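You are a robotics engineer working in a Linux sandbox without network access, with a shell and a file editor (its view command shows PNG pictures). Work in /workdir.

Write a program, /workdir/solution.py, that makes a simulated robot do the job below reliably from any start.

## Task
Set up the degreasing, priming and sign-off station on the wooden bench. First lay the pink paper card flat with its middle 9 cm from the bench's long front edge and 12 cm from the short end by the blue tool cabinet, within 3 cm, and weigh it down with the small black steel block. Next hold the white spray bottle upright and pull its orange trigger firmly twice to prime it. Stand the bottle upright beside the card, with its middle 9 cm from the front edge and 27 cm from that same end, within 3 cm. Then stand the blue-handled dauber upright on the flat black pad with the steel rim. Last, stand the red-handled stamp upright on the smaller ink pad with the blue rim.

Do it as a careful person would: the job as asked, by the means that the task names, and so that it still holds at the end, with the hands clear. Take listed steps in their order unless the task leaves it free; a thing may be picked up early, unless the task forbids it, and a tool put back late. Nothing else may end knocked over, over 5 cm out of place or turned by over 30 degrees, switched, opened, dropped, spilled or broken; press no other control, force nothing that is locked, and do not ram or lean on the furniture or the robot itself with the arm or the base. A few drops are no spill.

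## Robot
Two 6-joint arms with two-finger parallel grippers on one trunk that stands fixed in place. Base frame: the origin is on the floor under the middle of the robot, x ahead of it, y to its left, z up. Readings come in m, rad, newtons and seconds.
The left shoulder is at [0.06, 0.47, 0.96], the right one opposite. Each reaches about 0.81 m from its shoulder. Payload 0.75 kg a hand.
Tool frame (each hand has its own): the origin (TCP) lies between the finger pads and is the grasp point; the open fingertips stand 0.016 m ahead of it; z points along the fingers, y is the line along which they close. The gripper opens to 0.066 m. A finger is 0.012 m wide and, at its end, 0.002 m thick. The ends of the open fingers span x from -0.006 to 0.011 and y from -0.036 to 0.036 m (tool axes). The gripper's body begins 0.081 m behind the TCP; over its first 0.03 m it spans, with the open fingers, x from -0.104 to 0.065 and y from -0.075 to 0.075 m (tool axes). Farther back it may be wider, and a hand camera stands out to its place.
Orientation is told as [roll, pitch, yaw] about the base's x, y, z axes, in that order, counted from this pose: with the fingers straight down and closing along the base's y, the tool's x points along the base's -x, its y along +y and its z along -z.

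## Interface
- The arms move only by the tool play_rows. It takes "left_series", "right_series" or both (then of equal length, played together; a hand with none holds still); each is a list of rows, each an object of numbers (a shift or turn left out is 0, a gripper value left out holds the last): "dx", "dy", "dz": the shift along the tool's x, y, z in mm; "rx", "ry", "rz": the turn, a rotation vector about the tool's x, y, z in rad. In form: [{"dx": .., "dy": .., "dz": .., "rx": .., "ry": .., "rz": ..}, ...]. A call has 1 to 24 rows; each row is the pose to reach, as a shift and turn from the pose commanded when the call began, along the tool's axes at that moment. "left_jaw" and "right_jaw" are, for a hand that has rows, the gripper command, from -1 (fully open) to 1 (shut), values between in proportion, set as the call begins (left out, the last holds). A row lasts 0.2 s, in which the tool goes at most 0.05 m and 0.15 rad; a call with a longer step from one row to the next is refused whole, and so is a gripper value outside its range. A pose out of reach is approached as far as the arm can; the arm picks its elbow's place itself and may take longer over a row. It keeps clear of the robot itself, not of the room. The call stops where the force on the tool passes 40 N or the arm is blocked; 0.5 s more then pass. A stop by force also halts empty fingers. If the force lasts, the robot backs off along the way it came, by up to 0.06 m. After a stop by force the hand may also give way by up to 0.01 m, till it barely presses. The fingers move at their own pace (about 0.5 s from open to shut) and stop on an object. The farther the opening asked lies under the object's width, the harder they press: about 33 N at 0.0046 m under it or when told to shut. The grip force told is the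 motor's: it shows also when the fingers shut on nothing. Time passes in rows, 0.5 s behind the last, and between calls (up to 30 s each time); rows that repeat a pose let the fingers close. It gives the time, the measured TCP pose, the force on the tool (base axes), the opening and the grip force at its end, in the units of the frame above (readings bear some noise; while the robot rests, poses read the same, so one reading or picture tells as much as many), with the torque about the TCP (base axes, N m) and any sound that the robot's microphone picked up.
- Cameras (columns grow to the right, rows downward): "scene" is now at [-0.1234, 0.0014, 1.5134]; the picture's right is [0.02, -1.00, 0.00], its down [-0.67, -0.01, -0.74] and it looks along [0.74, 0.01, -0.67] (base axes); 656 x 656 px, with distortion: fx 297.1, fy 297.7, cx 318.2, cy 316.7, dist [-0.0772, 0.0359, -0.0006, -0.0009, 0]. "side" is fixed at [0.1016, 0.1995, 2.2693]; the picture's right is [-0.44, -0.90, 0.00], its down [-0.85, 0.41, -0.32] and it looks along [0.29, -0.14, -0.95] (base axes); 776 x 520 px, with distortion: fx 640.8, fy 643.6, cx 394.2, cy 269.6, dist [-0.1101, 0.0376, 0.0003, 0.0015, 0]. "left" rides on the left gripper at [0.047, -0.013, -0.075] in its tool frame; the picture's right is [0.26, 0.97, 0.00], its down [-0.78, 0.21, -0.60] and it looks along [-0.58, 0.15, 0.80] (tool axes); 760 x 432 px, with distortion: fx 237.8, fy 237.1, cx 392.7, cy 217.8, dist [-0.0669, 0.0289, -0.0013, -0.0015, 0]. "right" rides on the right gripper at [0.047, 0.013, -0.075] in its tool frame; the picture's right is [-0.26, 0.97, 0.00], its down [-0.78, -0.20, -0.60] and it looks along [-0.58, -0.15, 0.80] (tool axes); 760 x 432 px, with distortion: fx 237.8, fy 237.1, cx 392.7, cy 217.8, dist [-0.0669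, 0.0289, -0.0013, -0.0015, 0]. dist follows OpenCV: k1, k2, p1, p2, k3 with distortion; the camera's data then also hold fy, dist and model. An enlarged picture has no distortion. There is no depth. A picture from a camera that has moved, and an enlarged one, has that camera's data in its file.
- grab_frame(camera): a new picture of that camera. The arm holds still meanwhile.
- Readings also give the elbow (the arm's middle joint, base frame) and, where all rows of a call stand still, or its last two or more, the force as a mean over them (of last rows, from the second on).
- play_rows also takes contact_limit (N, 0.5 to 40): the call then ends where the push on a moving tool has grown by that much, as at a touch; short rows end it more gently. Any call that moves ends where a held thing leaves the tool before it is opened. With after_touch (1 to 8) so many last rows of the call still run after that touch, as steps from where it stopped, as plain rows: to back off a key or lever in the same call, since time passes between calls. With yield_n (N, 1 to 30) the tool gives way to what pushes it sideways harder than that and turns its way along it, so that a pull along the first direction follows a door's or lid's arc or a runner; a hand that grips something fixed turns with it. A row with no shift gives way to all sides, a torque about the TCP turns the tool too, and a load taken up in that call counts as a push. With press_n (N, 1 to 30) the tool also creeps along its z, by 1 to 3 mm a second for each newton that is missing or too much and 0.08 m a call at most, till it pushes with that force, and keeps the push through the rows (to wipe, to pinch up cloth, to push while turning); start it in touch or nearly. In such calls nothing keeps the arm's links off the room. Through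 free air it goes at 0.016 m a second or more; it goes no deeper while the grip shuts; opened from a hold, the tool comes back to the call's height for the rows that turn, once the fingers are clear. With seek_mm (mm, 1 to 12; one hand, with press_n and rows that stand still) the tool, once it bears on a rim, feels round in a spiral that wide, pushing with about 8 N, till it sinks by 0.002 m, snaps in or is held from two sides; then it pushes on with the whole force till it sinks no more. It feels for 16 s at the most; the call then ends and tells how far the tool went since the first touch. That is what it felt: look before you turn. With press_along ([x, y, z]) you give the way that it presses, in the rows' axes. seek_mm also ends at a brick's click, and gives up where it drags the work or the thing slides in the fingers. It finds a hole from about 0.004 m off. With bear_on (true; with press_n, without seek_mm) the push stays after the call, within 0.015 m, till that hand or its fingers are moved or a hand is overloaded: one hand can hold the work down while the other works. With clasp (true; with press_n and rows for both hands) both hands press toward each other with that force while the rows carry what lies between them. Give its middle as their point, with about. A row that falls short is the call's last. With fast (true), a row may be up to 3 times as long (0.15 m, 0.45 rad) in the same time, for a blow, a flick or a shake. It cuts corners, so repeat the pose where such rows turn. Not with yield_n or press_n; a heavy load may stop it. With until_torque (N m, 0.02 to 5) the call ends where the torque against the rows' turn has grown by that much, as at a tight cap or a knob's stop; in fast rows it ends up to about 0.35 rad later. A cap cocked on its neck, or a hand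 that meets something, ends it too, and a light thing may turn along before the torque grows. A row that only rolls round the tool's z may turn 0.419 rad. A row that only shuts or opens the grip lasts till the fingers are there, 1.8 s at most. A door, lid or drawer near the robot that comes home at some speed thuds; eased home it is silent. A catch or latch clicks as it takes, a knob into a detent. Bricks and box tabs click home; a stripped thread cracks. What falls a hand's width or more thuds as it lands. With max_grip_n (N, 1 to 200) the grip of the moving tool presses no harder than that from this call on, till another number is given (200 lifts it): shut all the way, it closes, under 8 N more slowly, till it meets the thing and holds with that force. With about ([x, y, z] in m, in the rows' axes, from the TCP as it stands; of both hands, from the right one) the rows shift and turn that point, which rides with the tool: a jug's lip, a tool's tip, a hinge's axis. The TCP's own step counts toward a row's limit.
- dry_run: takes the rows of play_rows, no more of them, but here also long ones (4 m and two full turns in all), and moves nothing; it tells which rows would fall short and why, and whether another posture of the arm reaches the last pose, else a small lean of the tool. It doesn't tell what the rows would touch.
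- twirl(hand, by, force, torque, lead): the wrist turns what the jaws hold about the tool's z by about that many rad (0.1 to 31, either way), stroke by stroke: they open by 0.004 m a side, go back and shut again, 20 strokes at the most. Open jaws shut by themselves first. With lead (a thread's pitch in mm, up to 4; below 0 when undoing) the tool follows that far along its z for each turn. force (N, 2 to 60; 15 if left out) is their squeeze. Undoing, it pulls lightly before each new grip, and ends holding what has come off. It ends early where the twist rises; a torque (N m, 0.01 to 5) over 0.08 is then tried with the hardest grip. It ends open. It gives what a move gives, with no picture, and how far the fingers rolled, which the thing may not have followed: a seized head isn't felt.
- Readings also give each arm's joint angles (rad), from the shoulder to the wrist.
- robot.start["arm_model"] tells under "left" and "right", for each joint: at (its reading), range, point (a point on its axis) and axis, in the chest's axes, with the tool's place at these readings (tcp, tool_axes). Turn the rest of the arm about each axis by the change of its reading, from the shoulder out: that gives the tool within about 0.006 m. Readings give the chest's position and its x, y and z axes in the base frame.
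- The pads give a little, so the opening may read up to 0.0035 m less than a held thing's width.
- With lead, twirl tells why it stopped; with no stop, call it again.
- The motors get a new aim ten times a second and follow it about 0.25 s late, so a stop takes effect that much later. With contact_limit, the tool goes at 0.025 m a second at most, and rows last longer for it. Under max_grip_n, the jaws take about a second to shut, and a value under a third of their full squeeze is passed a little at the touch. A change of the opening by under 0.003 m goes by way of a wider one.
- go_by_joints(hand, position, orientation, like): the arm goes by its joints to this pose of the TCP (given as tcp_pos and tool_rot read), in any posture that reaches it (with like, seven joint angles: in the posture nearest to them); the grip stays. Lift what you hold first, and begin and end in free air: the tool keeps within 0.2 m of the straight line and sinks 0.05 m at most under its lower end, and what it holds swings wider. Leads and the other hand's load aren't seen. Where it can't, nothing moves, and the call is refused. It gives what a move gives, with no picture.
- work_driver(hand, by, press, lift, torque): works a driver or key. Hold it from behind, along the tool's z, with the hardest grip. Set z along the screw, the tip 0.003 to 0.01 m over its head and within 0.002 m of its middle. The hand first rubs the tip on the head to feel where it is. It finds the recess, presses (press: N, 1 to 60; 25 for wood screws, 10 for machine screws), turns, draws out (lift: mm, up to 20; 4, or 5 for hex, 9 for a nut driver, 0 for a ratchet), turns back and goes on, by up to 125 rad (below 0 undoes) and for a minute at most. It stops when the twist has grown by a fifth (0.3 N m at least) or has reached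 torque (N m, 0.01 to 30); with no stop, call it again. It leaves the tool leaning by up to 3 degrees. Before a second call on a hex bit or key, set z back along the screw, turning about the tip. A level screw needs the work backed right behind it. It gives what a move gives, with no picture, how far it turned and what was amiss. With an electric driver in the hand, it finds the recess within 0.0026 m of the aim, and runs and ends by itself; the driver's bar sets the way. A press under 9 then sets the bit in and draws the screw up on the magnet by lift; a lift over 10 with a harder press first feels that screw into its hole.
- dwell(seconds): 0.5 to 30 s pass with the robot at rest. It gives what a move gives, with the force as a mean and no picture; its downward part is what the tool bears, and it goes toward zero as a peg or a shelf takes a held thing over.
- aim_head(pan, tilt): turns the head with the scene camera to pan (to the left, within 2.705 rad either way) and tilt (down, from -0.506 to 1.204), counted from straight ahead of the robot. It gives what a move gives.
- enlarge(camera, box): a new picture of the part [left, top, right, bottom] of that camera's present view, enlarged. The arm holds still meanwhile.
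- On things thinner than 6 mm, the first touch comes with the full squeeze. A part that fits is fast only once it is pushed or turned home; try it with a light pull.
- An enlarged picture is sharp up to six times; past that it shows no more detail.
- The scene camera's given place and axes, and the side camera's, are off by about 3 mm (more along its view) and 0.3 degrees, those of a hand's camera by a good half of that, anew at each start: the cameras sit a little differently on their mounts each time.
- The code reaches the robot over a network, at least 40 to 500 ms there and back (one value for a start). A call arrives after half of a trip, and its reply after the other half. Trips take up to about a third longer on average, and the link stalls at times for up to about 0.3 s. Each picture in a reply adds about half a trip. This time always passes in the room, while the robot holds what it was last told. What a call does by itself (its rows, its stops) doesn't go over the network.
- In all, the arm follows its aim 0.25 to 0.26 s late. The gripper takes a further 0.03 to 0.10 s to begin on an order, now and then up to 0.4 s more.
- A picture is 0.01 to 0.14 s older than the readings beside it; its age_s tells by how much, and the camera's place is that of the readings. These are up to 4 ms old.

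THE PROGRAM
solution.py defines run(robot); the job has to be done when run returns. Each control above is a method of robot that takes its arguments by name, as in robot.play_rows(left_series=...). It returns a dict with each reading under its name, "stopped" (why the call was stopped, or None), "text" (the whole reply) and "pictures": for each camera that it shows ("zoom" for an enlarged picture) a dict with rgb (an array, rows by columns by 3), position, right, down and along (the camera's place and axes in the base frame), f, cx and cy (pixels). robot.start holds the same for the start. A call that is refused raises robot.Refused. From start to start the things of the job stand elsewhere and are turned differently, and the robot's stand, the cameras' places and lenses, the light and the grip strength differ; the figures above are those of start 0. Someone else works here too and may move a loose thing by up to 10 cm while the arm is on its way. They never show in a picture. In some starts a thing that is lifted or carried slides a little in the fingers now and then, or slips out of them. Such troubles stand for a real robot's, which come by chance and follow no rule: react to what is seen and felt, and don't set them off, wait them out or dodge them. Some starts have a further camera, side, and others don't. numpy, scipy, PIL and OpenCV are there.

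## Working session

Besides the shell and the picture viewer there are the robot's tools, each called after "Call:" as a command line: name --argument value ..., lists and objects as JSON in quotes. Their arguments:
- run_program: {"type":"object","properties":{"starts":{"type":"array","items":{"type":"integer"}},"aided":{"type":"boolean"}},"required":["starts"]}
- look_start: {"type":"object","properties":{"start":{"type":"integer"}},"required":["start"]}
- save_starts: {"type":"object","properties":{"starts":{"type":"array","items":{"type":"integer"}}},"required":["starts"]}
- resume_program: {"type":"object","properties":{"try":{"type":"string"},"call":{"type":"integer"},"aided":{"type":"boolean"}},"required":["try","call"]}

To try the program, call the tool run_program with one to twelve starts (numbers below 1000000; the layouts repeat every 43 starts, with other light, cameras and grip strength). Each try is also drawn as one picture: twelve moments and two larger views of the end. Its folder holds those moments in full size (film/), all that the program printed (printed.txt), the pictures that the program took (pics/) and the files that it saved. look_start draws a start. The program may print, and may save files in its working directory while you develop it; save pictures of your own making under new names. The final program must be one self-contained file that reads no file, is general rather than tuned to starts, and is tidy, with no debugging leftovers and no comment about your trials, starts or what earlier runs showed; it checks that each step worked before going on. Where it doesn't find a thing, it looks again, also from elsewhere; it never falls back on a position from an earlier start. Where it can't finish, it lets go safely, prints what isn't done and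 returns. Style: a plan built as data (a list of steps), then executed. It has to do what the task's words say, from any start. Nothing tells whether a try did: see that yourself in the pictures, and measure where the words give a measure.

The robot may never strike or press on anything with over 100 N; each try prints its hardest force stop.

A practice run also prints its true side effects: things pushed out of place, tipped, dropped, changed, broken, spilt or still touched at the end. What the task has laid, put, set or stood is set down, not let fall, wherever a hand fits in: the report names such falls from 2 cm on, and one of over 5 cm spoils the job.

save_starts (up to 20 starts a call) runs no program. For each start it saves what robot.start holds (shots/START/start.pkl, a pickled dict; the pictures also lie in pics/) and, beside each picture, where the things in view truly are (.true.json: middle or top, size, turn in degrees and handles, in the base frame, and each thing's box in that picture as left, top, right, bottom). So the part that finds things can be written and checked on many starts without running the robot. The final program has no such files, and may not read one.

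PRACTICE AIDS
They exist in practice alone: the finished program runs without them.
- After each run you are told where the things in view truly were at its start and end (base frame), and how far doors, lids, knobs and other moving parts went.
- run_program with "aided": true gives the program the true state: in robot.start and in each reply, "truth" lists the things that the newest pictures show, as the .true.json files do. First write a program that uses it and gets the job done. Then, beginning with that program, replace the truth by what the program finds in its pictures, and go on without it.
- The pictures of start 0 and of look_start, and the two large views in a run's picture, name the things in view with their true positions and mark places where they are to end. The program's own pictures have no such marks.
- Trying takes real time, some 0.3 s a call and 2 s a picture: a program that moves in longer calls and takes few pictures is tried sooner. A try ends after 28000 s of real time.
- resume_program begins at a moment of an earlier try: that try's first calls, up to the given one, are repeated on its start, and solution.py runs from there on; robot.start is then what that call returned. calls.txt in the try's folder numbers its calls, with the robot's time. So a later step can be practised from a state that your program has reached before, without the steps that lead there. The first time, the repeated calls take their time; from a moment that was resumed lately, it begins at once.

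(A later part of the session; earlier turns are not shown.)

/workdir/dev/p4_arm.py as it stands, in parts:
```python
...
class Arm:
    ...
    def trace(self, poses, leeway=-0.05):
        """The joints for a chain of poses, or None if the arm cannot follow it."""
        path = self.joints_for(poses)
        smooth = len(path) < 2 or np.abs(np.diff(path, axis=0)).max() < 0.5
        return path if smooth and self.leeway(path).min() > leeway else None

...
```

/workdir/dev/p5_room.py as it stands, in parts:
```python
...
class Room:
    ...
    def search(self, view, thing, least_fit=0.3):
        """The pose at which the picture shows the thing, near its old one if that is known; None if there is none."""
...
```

```bash
cd /workdir; ls -ld --time-style=full-iso dev_topple dev_bak*; for d in dev_bak5 dev_bak6 dev_bak7 dev_bak8 dev_bak9 dev_bak10; do echo $d $(diff -r <(cat dev_topple/p[0-9]_*.py) <(cat $d/p[0-9]_*.py) | grep -c '^[<>]'); done; grep -n -i "lying\|topple\|fallen\|lies" dev_topple/*.py | head -40; grep -l "slipped out" runs/*/printed.txt | xargs grep -H -c "slipped out"
```

```text
drwxr-xr-x 2 agent agent 4096 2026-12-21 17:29:46.217935247 +0000 dev_bak1
drwxr-xr-x 2 agent agent 4096 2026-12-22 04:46:29.169621539 +0000 dev_bak10
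drwxr-xr-x 2 agent agent 4096 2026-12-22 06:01:11.402646311 +0000 dev_bak11
drwxr-xr-x 2 agent agent 4096 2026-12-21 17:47:23.513965423 +0000 dev_bak2
drwxr-xr-x 2 agent agent 4096 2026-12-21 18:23:22.589483387 +0000 dev_bak3
drwxr-xr-x 2 agent agent 4096 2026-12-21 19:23:07.386551091 +0000 dev_bak4
drwxr-xr-x 2 agent agent 4096 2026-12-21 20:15:51.385483362 +0000 dev_bak5
drwxr-xr-x 2 agent agent 4096 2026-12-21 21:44:31.222632756 +0000 dev_bak6
drwxr-xr-x 2 agent agent 4096 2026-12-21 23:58:09.013481183 +0000 dev_bak7
drwxr-xr-x 2 agent agent 4096 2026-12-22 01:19:26.069621539 +0000 dev_bak8
drwxr-xr-x 2 agent agent 4096 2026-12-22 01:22:17.646121217 +0000 dev_bak9
drwxr-xr-x 2 agent agent 4096 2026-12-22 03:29:42.563526362 +0000 dev_topple
dev_bak5 317
dev_bak6 269
dev_bak7 142
dev_bak8 118
dev_bak9 100
dev_bak10 64
dev_topple/p1_geom.py:39:    """A place and axes. Multiplying, shifting and indexing also work on a stack of poses."""
dev_topple/p3_things.py:15:    toppled: its pose when it lies on its long side, with its mark over the origin.
dev_topple/p3_things.py:31:        self.toppled = Pose(np.array([0.0, self.mark[1], self.boxes[0][1][1]]), turn([np.pi / 2, 0, 0]))
dev_topple/p3_things.py:234:    A view from beside a tall thing does not tell how far off it is, nor a flat thing's corner which way round it lies.
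dev_topple/p3_things.py:256:    cell, height = 0.003, thing.toppled.p[2] if on_side else height
dev_topple/p5_room.py:120:        """The pose in which the thing stands at this place, or lies with its mark there."""
dev_topple/p5_room.py:122:        return pose * thing.toppled if on_side else pose
dev_topple/p5_room.py:124:    def may_have_toppled(self, thing):
dev_topple/p5_room.py:131:        if self.may_have_toppled(thing):
dev_topple/p5_room.py:170:        From the head a thing that lies may look as if it stood, so for that the view from the hand comes first.
dev_topple/p5_room.py:172:        if view and self.may_have_toppled(thing) and (pose := self.search(view, thing, 0.5)):
dev_topple/p6_handle.py:123:    A thing that lies on its side is turned upright on the way.
dev_topple/p7_steps.py:44:    If it cannot be gripped where it lies, it is first dragged to where it can.
runs/022_start14/printed.txt:1
runs/024_start84/printed.txt:1
runs/034_start159/printed.txt:1
runs/035_start176/printed.txt:1
runs/041_start219/printed.txt:1
runs/042_start90/printed.txt:1
runs/044_start0/printed.txt:1
runs/044_start1/printed.txt:1
runs/044_start10/printed.txt:1
runs/044_start7/printed.txt:1
runs/060_start137/printed.txt:2
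runs/060_start246/printed.txt:1
```

```bash
cd /workdir; cat dev/p3_things.py; cat dev/p5_room.py
```

```text
# ---------------------------------------------------------------- things

PLAIN_COLOURS = ("drab", "white")


@dataclass(eq=False)
class Thing:
    """A loose thing, described in its own frame, whose origin is the middle of its foot.

    parts: (colour, convex hull), from the bottom up.  boxes: (x range, y range, z range) that bound it.
    mark: (colour, height, width) of the patch by which it is first spotted.
    first_seen: where it stood at first.  home: where it is to go back to, once the robot has taken it.
    """
    name: str
    parts: list
    boxes: list
    mark: tuple
    symmetry: float = np.pi
    pose: Pose = None
    first_seen: Pose = None
    home: Pose = None

    def __post_init__(self):
        self.points = np.vstack([hull for _, hull in self.parts])
        self.height = self.points[:, 2].max()
        self.radius = length(self.points[:, :2]).max()
        self.flat, self.tall = self.height < 0.02, self.height > 0.2
        step = 0.012 if self.flat else 0.025
        self.skin = np.vstack([corners(*(np.linspace(low, high, int((high - low) / step) + 2) for low, high in box))
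                               for box in self.boxes])

    def hulls(self, pose=None):
        return [(pose or self.pose).apply(hull) for _, hull in self.parts]

    def blocks(self, pose=None):
        return [Block.spanning(pose or self.pose, *box) for box in self.boxes]

    def foot(self, pose=None):
        return Block.spanning(pose or self.pose, *self.boxes[0])

    def least_turn(self, start, end):
        """The smallest turn after which the thing at the pose `start` looks as it does at `end`."""
        return (end.yaw - start.yaw + self.symmetry / 2) % self.symmetry - self.symmetry / 2


@dataclass
class Block:
    """A box that the arms must keep out of."""
    pose: Pose
    half: np.ndarray

    @staticmethod
    def spanning(frame, *ranges):
        return Block(frame * Pose(np.mean(ranges, axis=1)), np.ptp(ranges, axis=1) / 2)

    def distance(self, points):
        beyond = np.abs((points - self.pose.p) @ self.pose.R) - self.half
        return length(np.maximum(beyond, 0)) + np.minimum(beyond.max(-1), 0)

    def spacing(self, other):
        """The gap between two upright boxes seen from above; below zero, how far they overlap."""
        axes = np.hstack([self.pose.R[:2, :2], other.pose.R[:2, :2]])
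        extent = sum(np.abs(axes.T @ box.pose.R[:2, :2]) @ box.half[:2] for box in (self, other))
        return (np.abs((other.pose.p - self.pose.p)[:2] @ axes) - extent).max()


def centred(size_x, size_y, bottom, top):
    return (-size_x / 2, size_x / 2), (-size_y / 2, size_y / 2), (bottom, top)


def profile(outline, width):
    """A flat part of the bottle, from its outline in x and z."""
    return np.array([(x, y, z) for x, z in outline for y in (-width / 2, width / 2)])


def make_things():
    things = [
        Thing("card", [("pink", slab(0.127, 0.076, 0, 0.001))], [centred(0.127, 0.076, 0, 0.002)],
              ("pink", 0.001, 0.06)),
        Thing("bottle",
              [("white", rings((0, 0.047, 0.024), (0.01, 0.053, 0.029), (0.105, 0.053, 0.029), (0.13, 0.043, 0.026),
                               (0.186, 0.014))),
               ("white", rings((0.186, 0.0135), (0.213, 0.0135))),
               ("orange", profile([(0.030, 0.248), (0.040, 0.248), (0.047, 0.225), (0.040, 0.225)], 0.012)),
               ("orange", profile([(0.040, 0.225), (0.047, 0.225), (0.044, 0.201), (0.038, 0.201)], 0.012)),
               ("orange", rings((0.211, 0.0165), (0.229, 0.0165))),
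               ("orange", rings((0.229, 0.011), (0.24, 0.011))),
               ("orange", profile([(0.044, 0.251), (0.058, 0.251), (0.058, 0.267), (0.044, 0.267)], 0.016)),
               ("white", profile([(-0.042, 0.23), (-0.035, 0.262), (-0.027, 0.269), (0.044, 0.27), (0.044, 0.248)],
                                 0.026))],
              [centred(0.106, 0.058, 0, 0.13), centred(0.076, 0.048, 0.13, 0.16), centred(0.05, 0.036, 0.16, 0.185),
               centred(0.03, 0.03, 0.185, 0.23), ((0.034, 0.047), (-0.007, 0.007), (0.2, 0.25)),
               ((-0.042, 0.058), (-0.014, 0.014), (0.232, 0.27))],
              ("orange", 0.22, 0.024), symmetry=2 * np.pi),
        Thing("stamp",
              [("drab", slab(0.062, 0.03, 0, 0.022, 0.003)), ("red", rings((0.022, 0.0075), (0.058, 0.0075))),
               ("red", rings((0.055, 0.008), (0.061, 0.013), (0.071, 0.013), (0.077, 0.007)))],
              [centred(0.062, 0.03, 0, 0.023), centred(0.015, 0.015, 0.023, 0.056),
               centred(0.024, 0.024, 0.056, 0.078)],
              ("red", 0.066, 0.02)),
        Thing("dauber",
              [("drab", np.vstack([slab(0.038, 0.028, 0, 0.011), slab(0.042, 0.032, 0.011, 0.02, 0.001)])),
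               ("blue", rings((0.02, 0.0108), (0.078, 0.0108), (0.083, 0.007)))],
              [centred(0.042, 0.032, 0, 0.022), centred(0.021, 0.021, 0.022, 0.085)], ("blue", 0.07, 0.018)),
        Thing("ink pad",
              [("blue", slab(0.09, 0.06, 0.001, 0.01, 0.003)), ("drab", slab(0.08, 0.05, 0.012, 0.013))],
              [centred(0.09, 0.06, 0, 0.014)], ("blue", 0.01, 0.09)),
        Thing("primer pad",
              [(None, slab(0.1, 0.08, 0.001, 0.014, 0.003)), ("drab", slab(0.092, 0.072, 0.014, 0.019))],
              [centred(0.1, 0.08, 0, 0.019)], ("dark", 0.018, 0.07)),
        Thing("block",
              [("drab", np.vstack([slab(0.04, 0.03, 0.003, 0.022, 0.003), slab(0.034, 0.024, 0, 0.025)]))],
              [centred(0.04, 0.03, 0, 0.025)], ("dark", 0.014, 0.028)),
    ]
    return {thing.name: thing for thing in things}


class Silhouette:
    """Compares the picture around one place with how a thing would look there."""
    PIXELS = 26000

    def __init__(self, view, thing, pose, bench, others=(), slack=0.02):
        self.thing, self.eye = thing, view.pose.p
        offsets = pose.apply(thing.points) - self.eye
        along = unit(unit(offsets).mean(0))
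        right = unit(np.cross(pose.R[:, 2] + [1e-3, 0, 0], along))
        self.axes = np.column_stack([right, np.cross(along, right), along])
        local = offsets @ self.axes
        depth = np.maximum(local[:, 2:], 0.03)
        self.low = np.clip(((local[:, :2] - slack) / depth).min(0), -1.5, 0)
        span = np.clip(((local[:, :2] + slack) / depth).max(0), 0, 1.5) - self.low
        self.focal = np.sqrt(self.PIXELS / span.prod())
        u, v = np.meshgrid(*(low + np.arange(int(size * self.focal)) / self.focal for low, size in zip(self.low, span)))
        rays = np.stack([u, v, np.ones_like(u)], -1) @ self.axes.T
        self.colours, self.seen = view.balanced(self.eye + rays)
        behind = bench.inverse().apply(self.eye + rays * (bench.p[2] - self.eye[2]) / np.minimum(rays[..., 2:], -1e-3))
        self.on_bench = (behind[..., 0] > 0.002) & (behind[..., 1] > 0.002) & (behind[..., 0] < OVEN_FRONT - 0.005)
        self.nearest = np.full(u.shape, np.inf, np.float32)
        hulls = [hull for other in others if other.height > 0.005 for hull in other.hulls()]
        for hull in sorted(hulls, key=self.range_of, reverse=True):
            self.paint(self.nearest, hull, self.range_of(hull))
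        self.cues, self.telling = [], []
        self.gains = np.zeros((len(thing.parts) + 1, *u.shape), np.float32)
        for gain, (colour, hull) in zip(self.gains[1:], thing.parts):
            self.cues.append(cue(colour, self.colours) if colour else np.full(u.shape, 0.5))
            visible = self.seen & (self.nearest > self.range_of(pose.apply(hull)) + (0.2 if thing.flat else 0.0))
            gain[:] = (2 * self.cues[-1] - 1) * visible
            if colour in PLAIN_COLOURS:
                visible &= self.on_bench & np.isinf(self.nearest)
                gain[:] = 0.5 * np.where(visible, gain, np.minimum(gain, 0))
            self.telling.append(visible)
        self.index = np.arange(u.size)
        ranges = [self.range_of(hull) for hull in thing.hulls(pose)]
        self.order = range(len(ranges)) if thing.flat else np.argsort(ranges)[::-1].tolist()

    def range_of(self, hull):
        return float(length(hull.mean(0) - self.eye))

    def paint(self, image, hull, value):
        local = (hull - self.eye) @ self.axes
        if local[:, 2].min() > 0.005:
            pixels = np.clip((local[:, :2] / local[:, 2:] - self.low) * self.focal, -3e3, 3e3)
            cv2.fillConvexPoly(image, cv2.convexHull((pixels * 16).astype(np.int32)), value, shift=4)

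    def labels(self, pose):
        labels = np.zeros(self.seen.shape, np.uint8)
        hulls = self.thing.hulls(pose)
        for number in self.order:
            self.paint(labels, hulls[number], number + 1)
        return labels

    def score(self, pose):
        return self.gains.ravel()[self.labels(pose).ravel() * np.int64(self.index.size) + self.index].sum()

    def climb(self, pose, twists, scales, reach=0.06):
        """Tries the twists, in ever smaller steps, for as long as they make the thing fit better."""
        start, best = pose.p, self.score(pose)
        moves = [sign * twist for twist in twists for sign in (1, -1)]
        for scale in scales:
            for _ in range(12):
                before = best
                for move in moves:
                    trial = pose.nudged(move * scale)
                    score = self.score(trial) if length(trial.p - start) < reach else -np.inf
                    if score > best:
                        best, pose = score, trial
                if best == before:
                    break
        return best, pose

    def sighting(self, pose):
        labels = self.labels(pose)
        samples = {}
        for number, (colour, _) in enumerate(self.thing.parts):
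            values = self.cues[number][(labels == number + 1) & self.telling[number]]
            samples[colour] = np.r_[samples.get(colour, []), values]
        area = max((labels > 0).sum(), 1)
        shares = [values.mean() for colour, values in samples.items() if colour and len(values) > 0.04 * area]
        halo = (cv2.dilate(labels, np.ones((17, 17))) > 0) & (cv2.dilate(labels, np.ones((7, 7))) == 0)
        halo &= self.seen & np.isinf(self.nearest) & (self.on_bench | (self.thing.mark[0] != "dark"))
        spill = cue(self.thing.mark[0], self.colours[halo]).mean() if halo.sum() > 20 else 0.0
        shown = sum(map(len, samples.values()))
        breadth = np.sqrt(shown) / self.focal * length(pose.p - self.eye)
        return Sighting(pose, min(shares, default=0.0) - spill, shown / area, breadth)


@dataclass
class Sighting:
    """A pose, how well the thing there explains the picture (1 at best), and what part of it is in view.

    `breadth` is the side of a square that is as large as that part looks.
    """
    pose: Pose
    fit: float
    in_view: float
    breadth: float


SLIDES = np.array([[1, 0, 0, 0, 0, 0], [0, 1, 0, 0, 0, 0], [0.7, 0.7, 0, 0, 0, 0], [0.7, -0.7, 0, 0, 0, 0],
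                   [0, 0, 0, 0, 0, 30]]) * 0.001


def fit_thing(view, thing, guess, bench, others, any_turn=False):
    """Where near the guess the thing best fits the picture.

    A view from beside a tall thing does not tell how far off it is, nor a flat thing's corner which way round it lies.
    """
    slides = SLIDES
    if thing.tall and view.pose.p[2] < guess.p[2] + 2 * thing.height:
        slides = np.array([np.r_[unit(np.cross(UP, guess.p - view.pose.p)) * 0.001, 0, 0, 0], SLIDES[-1]])
    silhouette = Silhouette(view, thing, guess, bench, others)
    turns, reach = (0.0,), 0.03
    if any_turn:
        turns, reach = np.arange(0, thing.symmetry, np.pi / 4), 0.06
    elif thing.flat and silhouette.sighting(guess).in_view > 0.6:
        turns = 0.0, np.pi / 2
    starts = [silhouette.climb(guess.nudged(np.r_[0, 0, 0, UP * angle]), slides, (8, 3), reach) for angle in turns]
    pose = max(starts, key=lambda start: start[0])[1]
    pose = upright(pose.p, guess.yaw + thing.least_turn(guess, pose))
    silhouette = Silhouette(view, thing, pose, bench, others, slack=0.012)
    return silhouette.sighting(silhouette.climb(pose, slides, (3, 1.2, 0.5), 0.012)[1])


def spot(view, thing, bench, others):
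    """Places where the picture shows a patch like the thing's mark: near its old place, if that is known."""
    colour, height, width = thing.mark
    cell = 0.003
    xs, ys = np.arange(-0.03, 0.33, cell), np.arange(-0.01, 0.98, cell)
    points = level_grid(bench.shifted(UP * height), xs, ys)
    colours, seen = view.covered([hull for other in others for hull in other.hulls()], 2).balanced(points)
    like = cue(colour, colours) * seen
    size = int(width / cell) | 1
    strength = cv2.blur(like, (size, size)) - 0.7 * cv2.blur(like, (2 * size + 1, 2 * size + 1))
    strength[(xs < 0.0) | (xs > 0.32)] = strength[:, ys < 0.005] = 0
    if thing.pose:
        strength[length((points - thing.pose.p)[..., :2]) > 0.15] = 0
    places = []
    while len(places) < 4 and strength.max() > 0.04:
        place = points[np.unravel_index(strength.argmax(), strength.shape)]
        places.append(place - UP * height)
        strength[length(points - place) < max(width, 0.03)] = 0
    return places


# ---------------------------------------------------------------- the room

GOOD_FIT = 0.4
NOTABLE_SHIFT = 0.012
FREE_MARGIN = 0.025
SEEN, HIDDEN, GONE = "seen", "hidden", "gone"


class Room:
    """What is known of the bench and of the things on it, and where that leaves the arms free to go."""

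    def __init__(self, robot):
        self.link = Link(robot)
        self.arms = self.link.arms
        self.things = make_things()
        self.head = View(robot.start["pictures"]["scene"])
        self.bench, self.grain = None, None
        self.fixed = [("trunk", Block.spanning(Pose(np.zeros(3)), *TRUNK))]
        self.random = np.random.default_rng(1)
        self.finished, self.given_up, self.setbacks, self.pulls = [], [], Counter(), 0

    def other(self, arm):
        return self.arms["left" if arm.side == "right" else "right"]

    def nearest_arm(self, place):
        return min(self.arms.values(), key=lambda arm: length(arm.shoulder - place))

    def holder(self, thing):
        return next((arm for arm in self.arms.values() if arm.held is thing), None)

    def known(self, *but):
        """The things whose places are known."""
        return [thing for thing in self.things.values() if thing.pose is not None and thing not in but]

    def missing(self):
        return [thing for thing in self.things.values() if thing.pose is None]

    def loose(self, *but):
        return [thing for thing in self.known(*but) if not self.holder(thing)]

    def obstacles(self, *but):
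        """Names and boxes of all that is in the room, apart from the arms."""
        return self.fixed + [(thing.name, block) for thing in self.known(*but) for block in thing.blocks()]

    # Looking.

    def zoom(self, points):
        """An enlarged picture of these points from the head, with the arms marked as hiding what is behind them."""
        pixels = self.head.project(points)
        half = np.clip(np.ptp(pixels, axis=0).max() / 2, 54, 320)
        middle = np.clip((pixels.min(0) + pixels.max(0)) / 2, half, np.array(self.head.rgb.shape[1::-1]) - half)
        view = self.link.picture("scene", [int(edge) for edge in (*(middle - half), *(middle + half))])
        for arm in self.arms.values():
            self.hide(view, arm)
        if self.bench:
            view.balance_on(self.bench)
        return view

    @staticmethod
    def hide(view, arm):
        middles, radii = arm.spheres(arm.joints, finger_spheres(arm.gap))
        depths = (middles[0] - view.pose.p) @ view.pose.R[:, 2]
        for pixel, radius, depth in zip(view.project(middles[0]), radii + 0.012, depths):
            if depth > radius:
                cv2.circle(view.hidden, pixel.astype(int).tolist(), int(view.focal[0] * radius / depth), 1, -1)

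    def zoom_on_bench(self, start=0.0, end=0.88):
        return self.zoom(self.bench.apply(corners((-0.02, 0.3), (start - 0.01, end), (0.0,))))

    def find_bench(self):
        for pan, tilt in (None, None), (0.0, 0.75), (-0.2, 0.85), (0.2, 0.65):
            if pan is not None:
                self.link.call("aim_head", pan=pan, tilt=tilt)
                self.head = self.link.picture("scene")
            try:
                return find_bench(self.zoom(corners(*WORK_SPACE)))
            except Trouble:
                continue
        raise Trouble("the bench was not found")

    def survey(self):
        """Draws both arms back, then finds the bench, maps its grain and finds the things."""
        for arm in self.arms.values():
            arm.follow([np.r_[arm.joints[0], arm.REST[1:]], arm.REST])
        self.bench = self.find_bench()
        self.fixed += [(name, Block.spanning(self.bench, *ranges)) for name, ranges in FURNISHINGS.items()]
        self.grain = GrainMap(self.bench)
        self.take_stock()

    def take_stock(self):
        """With the arms drawn back, finds all things anew from the head, and from the hands what it does not show."""
        overview = self.zoom_on_bench()
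        close_views = [self.zoom_on_bench(start, start + 0.3) for start in (0.0, 0.29, 0.58)]
        for view in (*close_views, overview):
            self.grain.add(view)
        for thing in self.loose():
            thing.pose = upright([*thing.pose.p[:2], self.support(thing, thing.pose.p)], thing.pose.yaw)
        for thing in [thing for thing in self.loose() if self.recheck(overview, thing) == GONE]:
            thing.pose = None
        for thing in self.missing():
            thing.pose = self.search(overview, thing)
        for view, thing in itertools.product(close_views, self.loose()):
            if view.sample(thing.pose.apply(thing.points)[None])[1].mean() > 0.7:
                self.recheck(view, thing)
        for thing in self.missing():
            self.scout(thing)
        for thing in self.known():
            thing.first_seen = thing.first_seen or thing.pose

    def support(self, thing, place):
        """The height of whatever the thing would stand on at this place."""
        tops = [other.height for other in self.loose(thing)
                if other.flat and not thing.flat and other.foot().distance(np.r_[place[:2], other.pose.p[2]]) < 1e-3]
        return self.bench.p[2] + max(tops, default=0.0)

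    def search(self, view, thing, least_fit=0.3):
        """The pose at which the picture shows the thing, near its old one if that is known; None if there is none."""
        others, sightings = self.known(thing), []
        for place in spot(view, thing, self.bench, others):
            guess = upright([*place[:2], self.support(thing, place)], 0.0)
            sighting = fit_thing(view, thing, guess, self.bench, others, any_turn=True)
            x, y, _ = self.bench.inverse().apply(sighting.pose.p)
            in_view = sighting.in_view > (0.2 if sighting.fit > 0.6 else 0.3)
            if 0 < x < OVEN_FRONT - 0.015 and y > 0 and in_view and sighting.fit > least_fit:
                sightings.append(sighting)
        return max(sightings, key=lambda sighting: sighting.fit * sighting.breadth).pose if sightings else None

    def recheck(self, view, thing, refine=True):
        """Tells whether the thing is SEEN at about its place, HIDDEN, or GONE from there, and puts its place right.

        Without `refine`, its place is changed only if the picture plainly shows another.
        """
        others = self.known(thing)
        silhouette = Silhouette(view, thing, thing.pose, self.bench, others, slack=0.025)
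        expected = silhouette.sighting(thing.pose)
        if expected.in_view < 0.1:
            return HIDDEN
        found = fit_thing(view, thing, thing.pose, self.bench, others)
        shift = length(found.pose.p - thing.pose.p)
        better = silhouette.score(thing.pose) < 0.7 * silhouette.score(found.pose)
        plain = min(expected.in_view, found.in_view) > 0.3
        if plain and found.fit > GOOD_FIT and shift < 0.028:
            notable = shift > NOTABLE_SHIFT or abs(np.sin(found.pose.yaw - thing.pose.yaw)) > 0.5
            if refine or (better and notable and not thing.tall):
                thing.pose = found.pose
            return SEEN
        if shift < 0.008 and max(expected.fit, found.fit) > GOOD_FIT:
            return SEEN if expected.fit > GOOD_FIT else HIDDEN
        if (expected.in_view > 0.2 and expected.fit < 0.2) or (plain and (better or found.fit < GOOD_FIT)):
            return GONE
        return HIDDEN

    def track_down(self, thing, view=None, needed=True):
        """Checks the thing's place from the head and, if it is not there, looks for it nearby, also in this view."""
        overview = self.zoom_on_bench()
        sight = self.recheck(overview, thing)
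        if sight == SEEN or (sight == HIDDEN and not view):
            return sight
        pose = self.search(overview, thing, 0.5) or (view and not thing.tall and self.search(view, thing, 0.5))
        if pose:
            thing.pose = pose
            return SEEN
        if needed or sight == GONE:
            thing.pose = None
            raise Trouble(f"the {thing.name} is no longer at its place")
        return HIDDEN

    def look(self, arm):
        return arm.look(self.grain, [hull for thing in self.known() for hull in thing.hulls()])

    def watch(self, arm, target=None, view=None):
        """Looks from the hand at what it holds and at what is near. Tells whether the target was seen.

        Raises Moved if one of the other things has changed its place.
        """
        view = view or self.look(arm)
        if arm.held and not arm.held.tall:
            self.measure_slide(view, arm)
            view = view.covered(arm.held.hulls(arm.held.pose.shifted(-UP * arm.slid)), margin=8)
        sight = HIDDEN
        if target:
            sight = self.recheck(view, target)
            if sight == GONE:
                sight = self.track_down(target, view)
        for thing in self.loose(target):
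            before = thing.pose.p
            if length(before - view.pose.p) < 0.32 and self.recheck(view, thing, refine=False) == GONE:
                self.track_down(thing, view, needed=False)
            if length(thing.pose.p - before) > NOTABLE_SHIFT:
                raise Moved(f"the {thing.name} is not where it was")
        return sight == SEEN

    def measure_slide(self, view, arm):
        """Notes how far the held thing has slid down in the fingers."""
        thing, slides = arm.held, np.arange(0, 0.025, 0.002)
        silhouette = Silhouette(view, thing, thing.pose, self.bench, self.known(thing), slack=0.03)
        scores = np.array([silhouette.score(thing.pose.shifted(-UP * slide)) for slide in slides])
        arm.slid = slides[np.argmax(scores >= scores.max() - 0.1 * abs(scores.max()))]

    def take_bearings(self, arm, joints):
        """Finds out where the hand truly is, from places near these joints that show it much of the bench."""
        grain = self.grain.points[::12, ::12][self.grain.known[::12, ::12] > 0]
        view = arm.picture()
        trials = joints + self.random.uniform(-0.5, 0.5, (400, 6))
        trials = trials[(arm.leeway(trials) > 0.08) & (self.clearance(arm, trials, arm.gap) > 0.06)]
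        shown = []
        for trial in trials:
            eye = arm.pose_at(trial) * arm.mount
            shown.append((view.placed(eye).sample(grain[None])[1] & (length(grain - eye.p) < 0.42)).sum())
        for trial in trials[np.argsort(shown)[:-4:-1]]:
            self.travel(arm, trial)
            self.look(arm)
            if arm.strayed < 0.1:
                return
        raise Trouble(f"the {arm.side} hand cannot tell where it is")

    def look_from(self, arm, joints):
        """Goes to these joints and looks from the hand, after taking bearings if need be."""
        for bearings_first in (False, True) if np.isfinite(arm.strayed) else (True,):
            if bearings_first:
                self.take_bearings(arm, joints)
            self.travel(arm, joints)
            view = self.look(arm)
            if arm.strayed < 0.6:
                return view
        raise Trouble(f"the {arm.side} hand cannot tell where it is")

    def scout(self, thing):
        """Looks for a thing that the head does not show from the hands, high over the bench."""
        for along, heading in itertools.product((0.15, 0.4, 0.65), (0.0, 0.7, -0.7)):
            if thing.pose is not None:
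                return
            vantage = Pose(self.bench.apply([0.03, along - 0.15 * heading, 0.33]), tool_turn(heading, 0.9, True))
            arm = self.nearest_arm(vantage.p)
            joints = arm.trace(vantage, 0.0)
            if joints is not None and self.clearance(arm, joints, OPEN)[0] > FREE_MARGIN:
                arm.set_gap(OPEN)
                self.travel(arm, joints[0])
                thing.pose = self.search(self.look(arm), thing, GOOD_FIT)
                self.park(arm)

    # Keeping clear.

    def clearance(self, arm, joints, gap, near=(), moved=None):
        """How far the arm keeps from everything at each set of joints.

        The fingers may come close to what `near` names. `moved` is a thing that will have left its present place.
        """
        middles, radii = arm.spheres(joints, finger_spheres(gap))
        body = len(radii) - 2 * len(FINGER_SPHERES)
        radii[:body] += 0.003
        clear = np.full(len(middles), np.inf)
        for name, block in self.obstacles(moved, arm.held):
            part = slice(body if name in near else None)
            clear = np.minimum(clear, (block.distance(middles[:, part]) - radii[part]).min(1))
        other = self.other(arm)
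        if not other.at_rest:
            theirs, their_radii = other.spheres(other.joints, finger_spheres(other.gap))
            apart = length(middles[:, :, None] - theirs[0]) - radii[:, None] - their_radii
            clear = np.minimum(clear, apart.min((1, 2)))
        return clear

    def route(self, arm, goal):
        """A free way for the empty hand to these joints, found by growing a tree from each end."""
        start, weights = arm.joints, np.array([0.5, 0.5, 0.4, 0.15, 0.2, 0.08])
        ends = np.array([start, goal])
        end_clearances = np.minimum(self.clearance(arm, ends, arm.gap) - 0.003, FREE_MARGIN)

        def is_free(a, b):
            path = np.linspace(a, b, int(length((b - a) * weights) / 0.012) + 2)
            from_ends = length((path[:, None] - ends) * weights)
            needed = np.minimum((end_clearances + 0.15 * from_ends).min(1), FREE_MARGIN)
            return (self.clearance(arm, path, arm.gap) > needed).all()

        def branch(tree, index):
            return [] if index is None else branch(tree, tree[index][1]) + [tree[index][0]]

        def nearest(tree, joints):
            return int(np.argmin([length((node - joints) * weights) for node, _ in tree]))

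        def seedling(root):
            """A tree whose first branch leads from a narrow place out into the open."""
            tree = [(root, None)]
            for _ in range(20):
                trials = tree[-1][0] + 0.02 * unit(self.random.normal(size=(80, 6))) / weights
                space = np.minimum(self.clearance(arm, trials, arm.gap), 2 * FREE_MARGIN) * (arm.leeway(trials) > 0)
                node = trials[np.argmax(space - 0.2 * length((trials - arm.REST) * weights))]
                if is_free(tree[-1][0], node):
                    tree.append((node, len(tree) - 1))
            return tree

        if is_free(start, goal):
            return np.linspace(start, goal, 8)[1:]
        trees, path = (seedling(start), seedling(goal)), None
        for count in range(600):
            tree, far_tree = trees[count % 2], trees[1 - count % 2]
            aim = np.clip(ends[self.random.integers(2)] + self.random.normal(size=6) * [0.4, 0.5, 0.4, 0.7, 0.5, 0.7],
                          arm.LOW + 0.1, arm.HIGH - 0.1)
            index = nearest(tree, aim)
            stride = aim - tree[index][0]
            node = tree[index][0] + stride * min(1.0, self.random.uniform(0.04, 0.25) / length(stride * weights))
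            if is_free(tree[index][0], node):
                tree.append((node, index))
                far_index = nearest(far_tree, node)
                if is_free(node, far_tree[far_index][0]):
                    path = branch(tree, len(tree) - 1) + branch(far_tree, far_index)[::-1]
                    path = path[::-1] if count % 2 else path
                    break
        if path is None:
            raise Trouble(f"no free way was found for the {arm.side} arm")
        path = np.vstack([np.linspace(a, b, 8) for a, b in zip(path, path[1:])])
        for _ in range(40):
            i, j = np.sort(self.random.choice(len(path), 2, replace=False))
            if is_free(path[i], path[j]):
                path[i:j + 1] = np.linspace(path[i], path[j], j - i + 1)
        return path[1:]

    def travel(self, arm, goal):
        if np.abs(arm.joints - goal).max() > 0.06:
            arm.follow(self.route(arm, goal))

    def park(self, arm):
        self.travel(arm, arm.REST)
```

```bash
cd /workdir; diff <(cat dev_bak10/p[0-9]_*.py) <(cat dev_topple/p[0-9]_*.py); for r in runs/044_start*; do echo == $r; cat $r/printed.txt | cut -c1-300; done; for r in 022_start14 024_start84 034_start159 035_start176 041_start219 042_start90; do echo == $r; cat runs/$r/printed.txt | cut -c1-200 | head -12; done
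```

```text
108a109,112
>     @property
>     def on_side(self):
>         return self.R[2, 2] < 0.7
> 
375a380
>     toppled: its pose when it lies on its long side, with its mark over the origin.
390c395,396
<         self.flat, self.tall = self.height < 0.02, self.height > 0.2
---
>         self.flat, self.tall, self.slender = self.height < 0.02, self.height > 0.2, 0.05 < self.height < 0.2
>         self.toppled = Pose(np.array([0.0, self.mark[1], self.boxes[0][1][1]]), turn([np.pi / 2, 0, 0]))
402c408,412
<         return Block.spanning(pose or self.pose, *self.boxes[0])
---
>         """An upright box round the part that rests on the bench."""
>         pose, (across, (_, half_width), _) = pose or self.pose, self.boxes[0]
>         if pose.on_side:
>             return Block.spanning(upright(pose.p, pose.yaw), across, (-self.height, 0.0), (-half_width, half_width))
>         return Block.spanning(pose, *self.boxes[0])
602c612,613
<     pose = upright(pose.p, guess.yaw + thing.least_turn(guess, pose))
---
>     if not guess.on_side:
>         pose = upright(pose.p, guess.yaw + thing.least_turn(guess, pose))
607c618
< def spot(view, thing, bench, others):
---
> def spot(view, thing, bench, others, on_side):
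610c621
<     cell = 0.003
---
>     cell, height = 0.003, thing.toppled.p[2] if on_side else height
1056c1067,1068
<             thing.pose = upright([*thing.pose.p[:2], self.support(thing, thing.pose.p)], thing.pose.yaw)
---
>             place = thing.pose.apply(UP * thing.mark[1] * thing.pose.on_side)
>             thing.pose = self.resting(thing, place, thing.pose.yaw, thing.pose.on_side)
1074a1087,1094
>     def resting(self, thing, place, yaw, on_side=False):
>         """The pose in which the thing stands at this place, or lies with its mark there."""
>         pose = upright([*place[:2], self.support(thing, place)], yaw)
>         return pose * thing.toppled if on_side else pose
> 
>     def may_have_toppled(self, thing):
>         return thing.slender and bool(self.setbacks)
> 
1078,1080c1098,1103
<         for place in spot(view, thing, self.bench, others):
<             guess = upright([*place[:2], self.support(thing, place)], 0.0)
<             sighting = fit_thing(view, thing, guess, self.bench, others, any_turn=True)
---
>         guesses = [self.resting(thing, place, 0.0) for place in spot(view, thing, self.bench, others, False)]
>         if self.may_have_toppled(thing):
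>             guesses += [self.resting(thing, place, yaw, True) for place in spot(view, thing, self.bench, others, True)
>                         for yaw in np.arange(12) * np.pi / 6]
>         for guess in guesses:
>             sighting = fit_thing(view, thing, guess, self.bench, others, any_turn=not guess.on_side)
1113c1136,1142
<         """Checks the thing's place from the head and, if it is not there, looks for it nearby, also in this view."""
---
>         """Checks the thing's place from the head and, if it is not there, looks for it nearby, also in this view.
> 
>         From the head a thing that lies may look as if it stood, so for that the view from the hand comes first.
>         """
>         if view and self.may_have_toppled(thing) and (pose := self.search(view, thing, 0.5)):
>             thing.pose = pose
>             return SEEN
1403c1432,1435
<     """Stacks of poses that take the thing at this height over the bench to above the goal, touching nothing."""
---
>     """Stacks of poses that take the thing at this height over the bench to above the goal, touching nothing.
> 
>     A thing that lies on its side is turned upright on the way.
>     """
1405a1438
>     first = Pose(first.p, thing.pose.R) if thing.pose.on_side else first
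1416a1450
>         poses = poses.shifted(-UP * (poses.R[:, 2] @ thing.skin.T).min(1)[:, None])
1442a1477,1479
>     if thing.pose.on_side and arm.held is not thing:
>         grips = grips[(thing.pose * grips).R[:, 2, 2] < -0.5]
>         grips = grips[np.abs((thing.pose * grips).R[:, 2, 1]) < 0.1]
1628a1666,1667
>     if thing.pose.on_side:
>         angles = np.arange(-4, 4) * np.pi / 4
1752c1791,1792
<     return not room.holder(thing) and abs(x) < half_x - 0.022 and abs(y) < half_y - 0.016 and z > base.height - 0.003
---
>     stands = not room.holder(thing) and not thing.pose.on_side
>     return stands and abs(x) < half_x - 0.022 and abs(y) < half_y - 0.016 and z > base.height - 0.003
== runs/044_start0
Setback: the stamp slipped out of the hand.
Setback: the stamp is no longer at its place.
Setback: the stamp is no longer at its place.
Planning anew: the stamp is not where it was.
Setback: the stamp is no longer at its place.
Setback: the stamp is no longer at its place.
Stopping: there were too many setbacks.
Not done: test: tip; stand the stamp on the ink pad.
== runs/044_start1
Setback: the stamp slipped out of the hand.
Planning anew: the stamp is not where it was.
Planning anew: the stamp is not where it was.
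Planning anew: the stamp is not where it was.
Setback: the grip on the stamp failed.
Setback: the grip on the stamp failed.
Setback: the stamp is no longer at its place.
Setback: the grip on the stamp failed.
Planning anew: the stamp is not where it was.
Setback: the stamp is no longer at its place.
Planning anew: the stamp is not where it was.
Planning anew: the stamp is not where it was.
Planning anew: the stamp is not where it was.
Setback: the stamp is no longer at its place.
Planning anew: the stamp is not where it was.
Setback: the stamp is no longer at its place.
Stopping: there were too many setbacks.
Not done: test: tip; stand the stamp on the ink pad.
== runs/044_start10
Setback: the stamp slipped out of the hand.
Setback: the stamp was not found.
Setback: the stamp was not found.
Setback: the stamp was not found.
Setback: the stamp was not found.
Stopping: there were too many setbacks.
Not done: test: tip; stand the stamp on the ink pad.
== runs/044_start7
Setback: the stamp slipped out of the hand.
Setback: the stamp was not found.
Setback: the stamp was not found.
Setback: the stamp was not found.
Setback: the stamp was not found.
Stopping: there were too many setbacks.
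Not done: test: tip; stand the stamp on the ink pad.
== 022_start14
Setback: the left hand does not see the bottle.
Setback: the stamp slipped out of the hand.
Setback: the right arm was stopped: stopped in row 1 (right hand): the held thing left the tool; the commanded pose is now the measured one.
All steps are done.
== 024_start84
Setback: the stamp slipped out of the hand.
All steps are done.
== 034_start159
Setback: the stamp slipped out of the hand.
Setback: the right arm was stopped: stopped in row 1 (right hand): the held thing left the tool; the commanded pose is now the measured one.
All steps are done.
== 035_start176
Setback: the ink pad slipped out of the hand.
Planning anew: the ink pad is not where it was.
Setback: the right arm was stopped: stopped in row 6 (right hand): the force on the tool passed its limit at 40 N (the readings are from after the stop); the commanded pose is now the measured one.
Planning anew: the block is not where it was.
All steps are done.
== 041_start219
Planning anew: the ink pad is not where it was.
Setback: the stamp slipped out of the hand.
Setback: the right arm was stopped: stopped in row 1 (right hand): the held thing left the tool; the commanded pose is now the measured one.
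All steps are done.
== 042_start90
Setback: the bottle has slid down in the fingers.
Setback: the stamp slipped out of the hand.
Setback: the right arm was stopped: stopped in row 2 (right hand): the force on the tool passed its limit at 40 N (the readings are from after the stop); the commanded pose is now the measured one.
Setback: the right arm was stopped: stopped in row 2 (right hand): the force on the tool passed its limit at 40 N (the readings are from after the stop); the commanded pose is now the measured one.
All steps are done.
```

```bash
cd /workdir; python3 - <<'EOF'
import glob,re
for f in sorted(glob.glob('runs/*/trace.txt')):
    cur=None; vals=[]; out=[]
    for l in open(f):
        m=re.search(r'choose (\w+( pad)?) (left|right) head (\S+) tilt (\d+)',l)
        if m:
            if vals and max(vals)>=6: out.append((cur,vals))
            cur=(m.group(1),m.group(5)); vals=[]
        m=re.search(r'slid (\S+) z',l)
        if m: vals.append(round(float(m.group(1))))
        if 'slipped out' in l and 'TROUBLE' in l: vals.append(99)
    if vals and max(vals)>=6: out.append((cur,vals))
    if out: print(f[5:-10],out)
EOF
ls runs/*/trace.txt | wc -l
```

```text
022_start14 [(('stamp', '60'), [0, 99])]
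022_start5 [(('ink pad', '30'), [0, 6, 6, 6]), (('stamp', '60'), [0, 12, 10])]
023_start6 [(('stamp', '52'), [0, 0, 0, 20])]
024_start84 [(('stamp', '38'), [24, 99])]
024_start87 [(('stamp', '52'), [14, 14, 14])]
025_start135 [(('stamp', '52'), [0, 0, 0, 22])]
034_start159 [(('stamp', '52'), [99])]
034_start165 [(('dauber', '15'), [0, 2, 0, 8, 6, 8])]
037_start187 [(('stamp', '60'), [0, 0, 8, 10])]
042_start90 [(('stamp', '60'), [0, 99])]
044_start0 [(('stamp', '52'), [0, 0, 0, 99])]
044_start1 [(('stamp', '38'), [0, 0, 0, 99])]
044_start10 [(('stamp', '45'), [0, 22, 99])]
044_start7 [(('stamp', '45'), [0, 0, 0, 99])]
060_start137 [(('stamp', '60'), [99]), (('stamp', '60'), [0, 20, 99])]
060_start230 [(('dauber', '45'), [20, 20, 20, 20])]
060_start246 [(('stamp', '30'), [0, 20, 99])]
185
```

```bash
cd /workdir; cat > solution.py <<'EOF'
import numpy as np
from scipy.spatial.transform import Rotation
FD = np.diag([-1., 1, -1])
def run(robot):
    r0 = robot.start
    R = Rotation.from_euler('xyz', r0['right_tool_rot']).as_matrix() @ FD
    p0 = np.array(r0['right_tcp_pos']); r = r0
    for z, x in [(0, 0), (0, 7), (0, 12), (0, 17), (8, 0), (16, 0), (16, 8), (16, 13), (16, 18), (16, 23), (24, 0), (16, -8), (16, -13), (16, -18), (0, -7), (0, -12), (0, -17)]:
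        for k in range(3):
            e = np.array([x, 0, z]) - 1000 * R.T @ (np.array(r['right_tcp_pos']) - p0)
            if np.abs(e).max() < 1.2: break
            r = robot.play_rows(right_series=[dict(dx=e[0] * s, dy=e[1] * s, dz=e[2] * s) for s in (0.5, 1)])
        at = 1000 * R.T @ (np.array(r['right_tcp_pos']) - p0)
        c = robot.play_rows(right_series=[{}], right_jaw=1, max_grip_n=6)
        g = robot.grab_frame(camera="right")
        s = [t for t in g['truth'] if t['name'] == 'rubber stamp']
        print((z, x), 'at z %.1f x %.1f' % (at[2], at[0]), 'gap', c['right_finger_gap'], c['right_grasp_force'], s and (s[0]['centre'], s[0].get('tilt')))
        r = robot.play_rows(right_series=[{}], right_jaw=-0.4)
EOF
```

```text
(no output)
```

Call:
resume_program --try "060_start246" --call 230 --aided true

```text
start 246: the program ran to its end; ended at 400 s after 85 calls; force stops 0; side effects: none; picture: runs/061_start246/film.png
truly, at the start (base frame, m): index card middle [0.43, -0.243, 0.901], turned -180.0 degrees; fitting bench top top [0.73, 0.75, 0.9], turned -90.0 degrees; setting block middle [0.419, -0.429, 0.912], turned -149.0 degrees; spray bottle middle [0.404, -0.086, 1.035], turned 90.0 degrees; spray bottle trigger middle [0.404, -0.122, 1.125], turned to -0.0 degrees (shut 0.0, open 20.0); primer dauber middle [0.442, 0.313, 0.942], turned -180.0 degrees; primer pad middle [0.492, 0.078, 0.909], turned -43.0 degrees; rubber stamp middle [0.527, -0.38, 0.939], turned 61.0 degrees; ink pad middle [0.616, -0.198, 0.907], turned 54.0 degrees; plastic cup middle [0.5, 0.46, 0.95], turned -180.0 degrees; kitchen scale tare button middle [0.464, 0.625, 0.919], slid to -0.0 (shut 0.0, open 0.002); adhesive nozzle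 middle [0.64, 0.405, 0.93], turned -180.0 degrees; kitchen scale middle [0.55, 0.68, 0.909], turned -90.0 degrees; adhesive nozzle middle [0.67, 0.485, 0.93], turned -180.0 degrees; sponge middle [0.7, 0.3, 0.916]; adhesive nozzle middle [0.745, 0.43, 0.93], turned -180.0 degrees
truly, at the end (base frame, m): index card middle [0.461, -0.306, 0.901], turned 178.0 degrees; fitting bench top top [0.73, 0.75, 0.9], turned -90.0 degrees; setting block middle [0.464, -0.305, 0.915], turned -121.0 degrees; spray bottle middle [0.469, -0.185, 1.035], turned 93.0 degrees; spray bottle trigger middle [0.471, -0.222, 1.125], turned to -0.0 degrees (shut 0.0, open 20.0); primer dauber middle [0.489, 0.077, 0.961], turned 128.0 degrees; primer pad middle [0.492, 0.078, 0.909], turned -43.0 degrees; rubber stamp middle [0.586, -0.381, 0.939], turned 64.0 degrees; ink pad middle [0.616, -0.198, 0.907], turned 54.0 degrees; warming oven heat dial middle [0.694, -0.34, 0.972], turned to -0.0 degrees (shut 0.0, open 270.0); kitchen scale tare button middle [0.464, 0.625, 0.919], slid to -0.0 (shut 0.0, open 0.002); plastic cup middle [0.5, 0.46, 0.95], turned -180.0 degrees; warming oven door middle [0.711, -0.234, 1.215], turned to 0.0 degrees (shut 0.0, open 110.0); kitchen scale middle [0.55, 0.68, 0.909], turned -90.0 degrees
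truly, parts that move: spray bottle trigger turns from 0 (shut) to 20 (open) degrees: -0 at the start, -0 to 20 on the way, -0 at the end; kitchen scale tare button slides from 0 (shut) to 2 (open) mm: -0 at the start, -0 to -0 on the way, -0 at the end; warming oven door turns from 0 (shut) to 110 (open) degrees: 0 at the start, 0 to 0 on the way, 0 at the end; warming oven heat dial turns from 0 (shut) to 270 (open) degrees: -0 at the start, -0 to -0 on the way, -0 at the end; right fitting bench drawer slides from 0 (shut) to 465 (open) mm: 0 at the start, 0 to 0 on the way, 0 at the end
(0, 0) at z 0.0 x 0.0 gap 0.027 8.3 ([0.582, -0.387, 0.939], 2)
(0, 7) at z 0.1 x 7.6 gap 0.0254 5.4 ([0.582, -0.387, 0.939], 2)
(0, 12) at z -0.1 x 11.4 gap 0.0245 5.4 ([0.582, -0.387, 0.939], 1)
(0, 17) at z -0.0 x 17.0 gap 0.0228 8.2 ([0.582, -0.387, 0.939], 1)
(8, 0) at z 11.7 x -2.7 gap 0.0241 5.8 ([0.582, -0.387, 0.94], 3)
(16, 0) at z 16.3 x 0.3 gap 0.0231 5.9 ([0.582, -0.387, 0.939], 2)
(16, 8) at z 16.9 x 8.1 gap 0.0229 6.0 ([0.582, -0.387, 0.94], 3)
(16, 13) at z 16.1 x 11.9 gap 0.0224 4.5 ([0.583, -0.387, 0.939], 1)
(16, 18) at z 15.7 x 18.8 gap 0.0207 6.3 ([0.583, -0.385, 0.939], 2)
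(16, 23) at z 16.3 x 22.9 gap 0.0203 5.3 ([0.584, -0.385, 0.939], 0)
(24, 0) at z 28.2 x -4.2 gap 0.0216 6.3 ([0.584, -0.384, 0.94], 1)
(16, -8) at z 15.1 x -9.2 gap 0.0237 6.6 ([0.584, -0.385, 0.94], 2)
(16, -13) at z 16.2 x -14.0 gap 0.0217 6.1 ([0.585, -0.384, 0.94], 1)
(16, -18) at z 16.9 x -17.0 gap 0.0151 6.3 ([0.584, -0.382, 0.94], 2)
(0, -7) at z -2.8 x -5.2 gap 0.0272 8.0 ([0.583, -0.384, 0.939], 1)
(0, -12) at z -0.4 x -11.7 gap 0.0239 5.0 ([0.585, -0.383, 0.94], 1)
(0, -17) at z 0.2 x -15.8 gap 0.0003 0.0 ([0.586, -0.38, 0.939], 1)
```

```bash
cd /workdir; python3 - <<'EOF'
import glob,re,collections
rows=[]
for f in sorted(glob.glob('runs/*/trace.txt')):
    if f[5:8] in ('044',): continue
    cur=None; rec=None
    for l in open(f):
        m=re.search(r'choose (\w+( pad)?) (left|right) head (\S+) tilt (\d+) top (\w+)',l)
        if m: cur=(m.group(1),int(m.group(5)),m.group(6))
        m=re.search(r"play . 1 \{'(left|right)_jaw': 1.0\}.* gap (\S+) (\S+)",l)
        if m and cur:
            rec=dict(f=f[5:-10],thing=cur[0],tilt=cur[1],top=cur[2],gap=float(m.group(2))*1000,force=float(m.group(3)),sl=[],gaps=[]); rows.append(rec); continue
        if rec:
            if '_jaw' in l: rec=None; continue
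            m=re.search(r'play .* gap (\S+) ',l)
            if m: rec['gaps'].append(round(float(m.group(1))*1000,1))
            m=re.search(r'slid (\S+) z',l)
            if m: rec['sl'].append(round(float(m.group(1))))
            if 'TROUBLE' in l and 'slipped out' in l: rec['sl'].append(99); rec=None
import numpy as np
for th in ('stamp','dauber','block','ink pad','bottle'):
    R=[r for r in rows if r['thing']==th and r['gaps']]
    g=np.array([r['gap'] for r in R])
    ev=[r for r in R if (r['sl'] and max(r['sl'])>=6) or np.ptp([r['gap']]+r['gaps'])>1.0]
    print(th,len(R),'gap pct',np.percentile(g,[0,5,25,50,75,100]).round(1),'events',len(ev), collections.Counter(r['tilt'] for r in R).most_common())
    for r in ev[:22]:
        if th!='bottle': print('   ',r['f'],r['tilt'],r['top'],round(r['gap'],1),r['force'],r['gaps'][:8],r['sl'])
EOF
```

```text
stamp 210 gap pct [24.1 25.  25.7 26.1 26.3 26.8] events 12 [(52, 75), (60, 53), (38, 33), (45, 31), (66, 10), (30, 7), (15, 1)]
    022_start14 60 True 25.9 25.3 [25.9, 0.0] [0, 99]
    022_start5 60 True 25.5 28.8 [26.5, 24.4, 24.4, 24.4, 24.3, 24.3, 24.2, 24.2] [0, 12, 10]
    023_start6 52 True 25.6 25.2 [25.6, 25.6, 25.6, 25.6, 25.6, 25.6, 25.6, 25.6] [0, 0, 0, 20]
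    024_start84 38 True 26.6 23.7 [14.2, 0.0] [24, 99]
    024_start87 52 True 26.2 26.7 [25.3, 25.3, 25.3, 25.3, 25.3, 25.3, 25.3] [14, 14, 14]
    025_start135 52 True 24.7 33.0 [24.7, 24.7, 24.7, 24.7, 24.7, 24.7, 24.7, 24.7] [0, 0, 0, 22]
    034_start159 52 True 26.0 33.1 [0.1] [99]
    037_start187 60 True 26.2 32.7 [26.2, 26.2, 27.6, 26.1, 26.1, 26.1, 26.1, 26.1] [0, 0, 8, 10]
    042_start90 60 True 25.4 32.5 [25.4, 0.0] [0, 99]
    060_start137 60 True 25.5 33.1 [0.0] [99]
    060_start137 60 True 25.7 33.2 [25.7, 27.2, 0.0] [0, 20, 99]
    060_start246 30 True 26.6 32.2 [26.6, 16.7, 0.0] [0, 20, 99]
dauber 141 gap pct [18.  18.5 19.9 20.3 20.5 20.9] events 3 [(45, 66), (30, 37), (15, 24), (60, 14)]
    022_start5 45 True 20.4 28.9 [20.4, 20.4, 21.5, 20.2, 20.2, 20.2] [0, 0, 0, 0]
    034_start165 15 True 20.3 33.3 [20.3, 20.3, 20.3, 20.3, 20.3, 20.3, 20.3, 20.3] [0, 2, 0, 8, 6, 8]
    060_start230 45 True 19.9 22.6 [18.9, 18.9, 18.9, 18.9, 18.9, 18.9, 19.0, 19.0] [20, 20, 20, 20]
block 148 gap pct [29.1 29.2 29.4 29.5 29.7 30.2] events 0 [(15, 54), (30, 50), (0, 40), (45, 4)]
ink pad 62 gap pct [58.5 58.9 59.  59.1 59.2 59.4] events 1 [(30, 34), (38, 17), (15, 11)]
    022_start5 30 True 59.1 29.0 [59.1, 59.1, 58.9, 58.9, 58.9, 58.9, 58.9, 58.9] [0, 6, 6, 6]
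bottle 279 gap pct [26.1 27.  28.  28.6 29.2 32.8] events 15 [(90, 266), (80, 13)]
```

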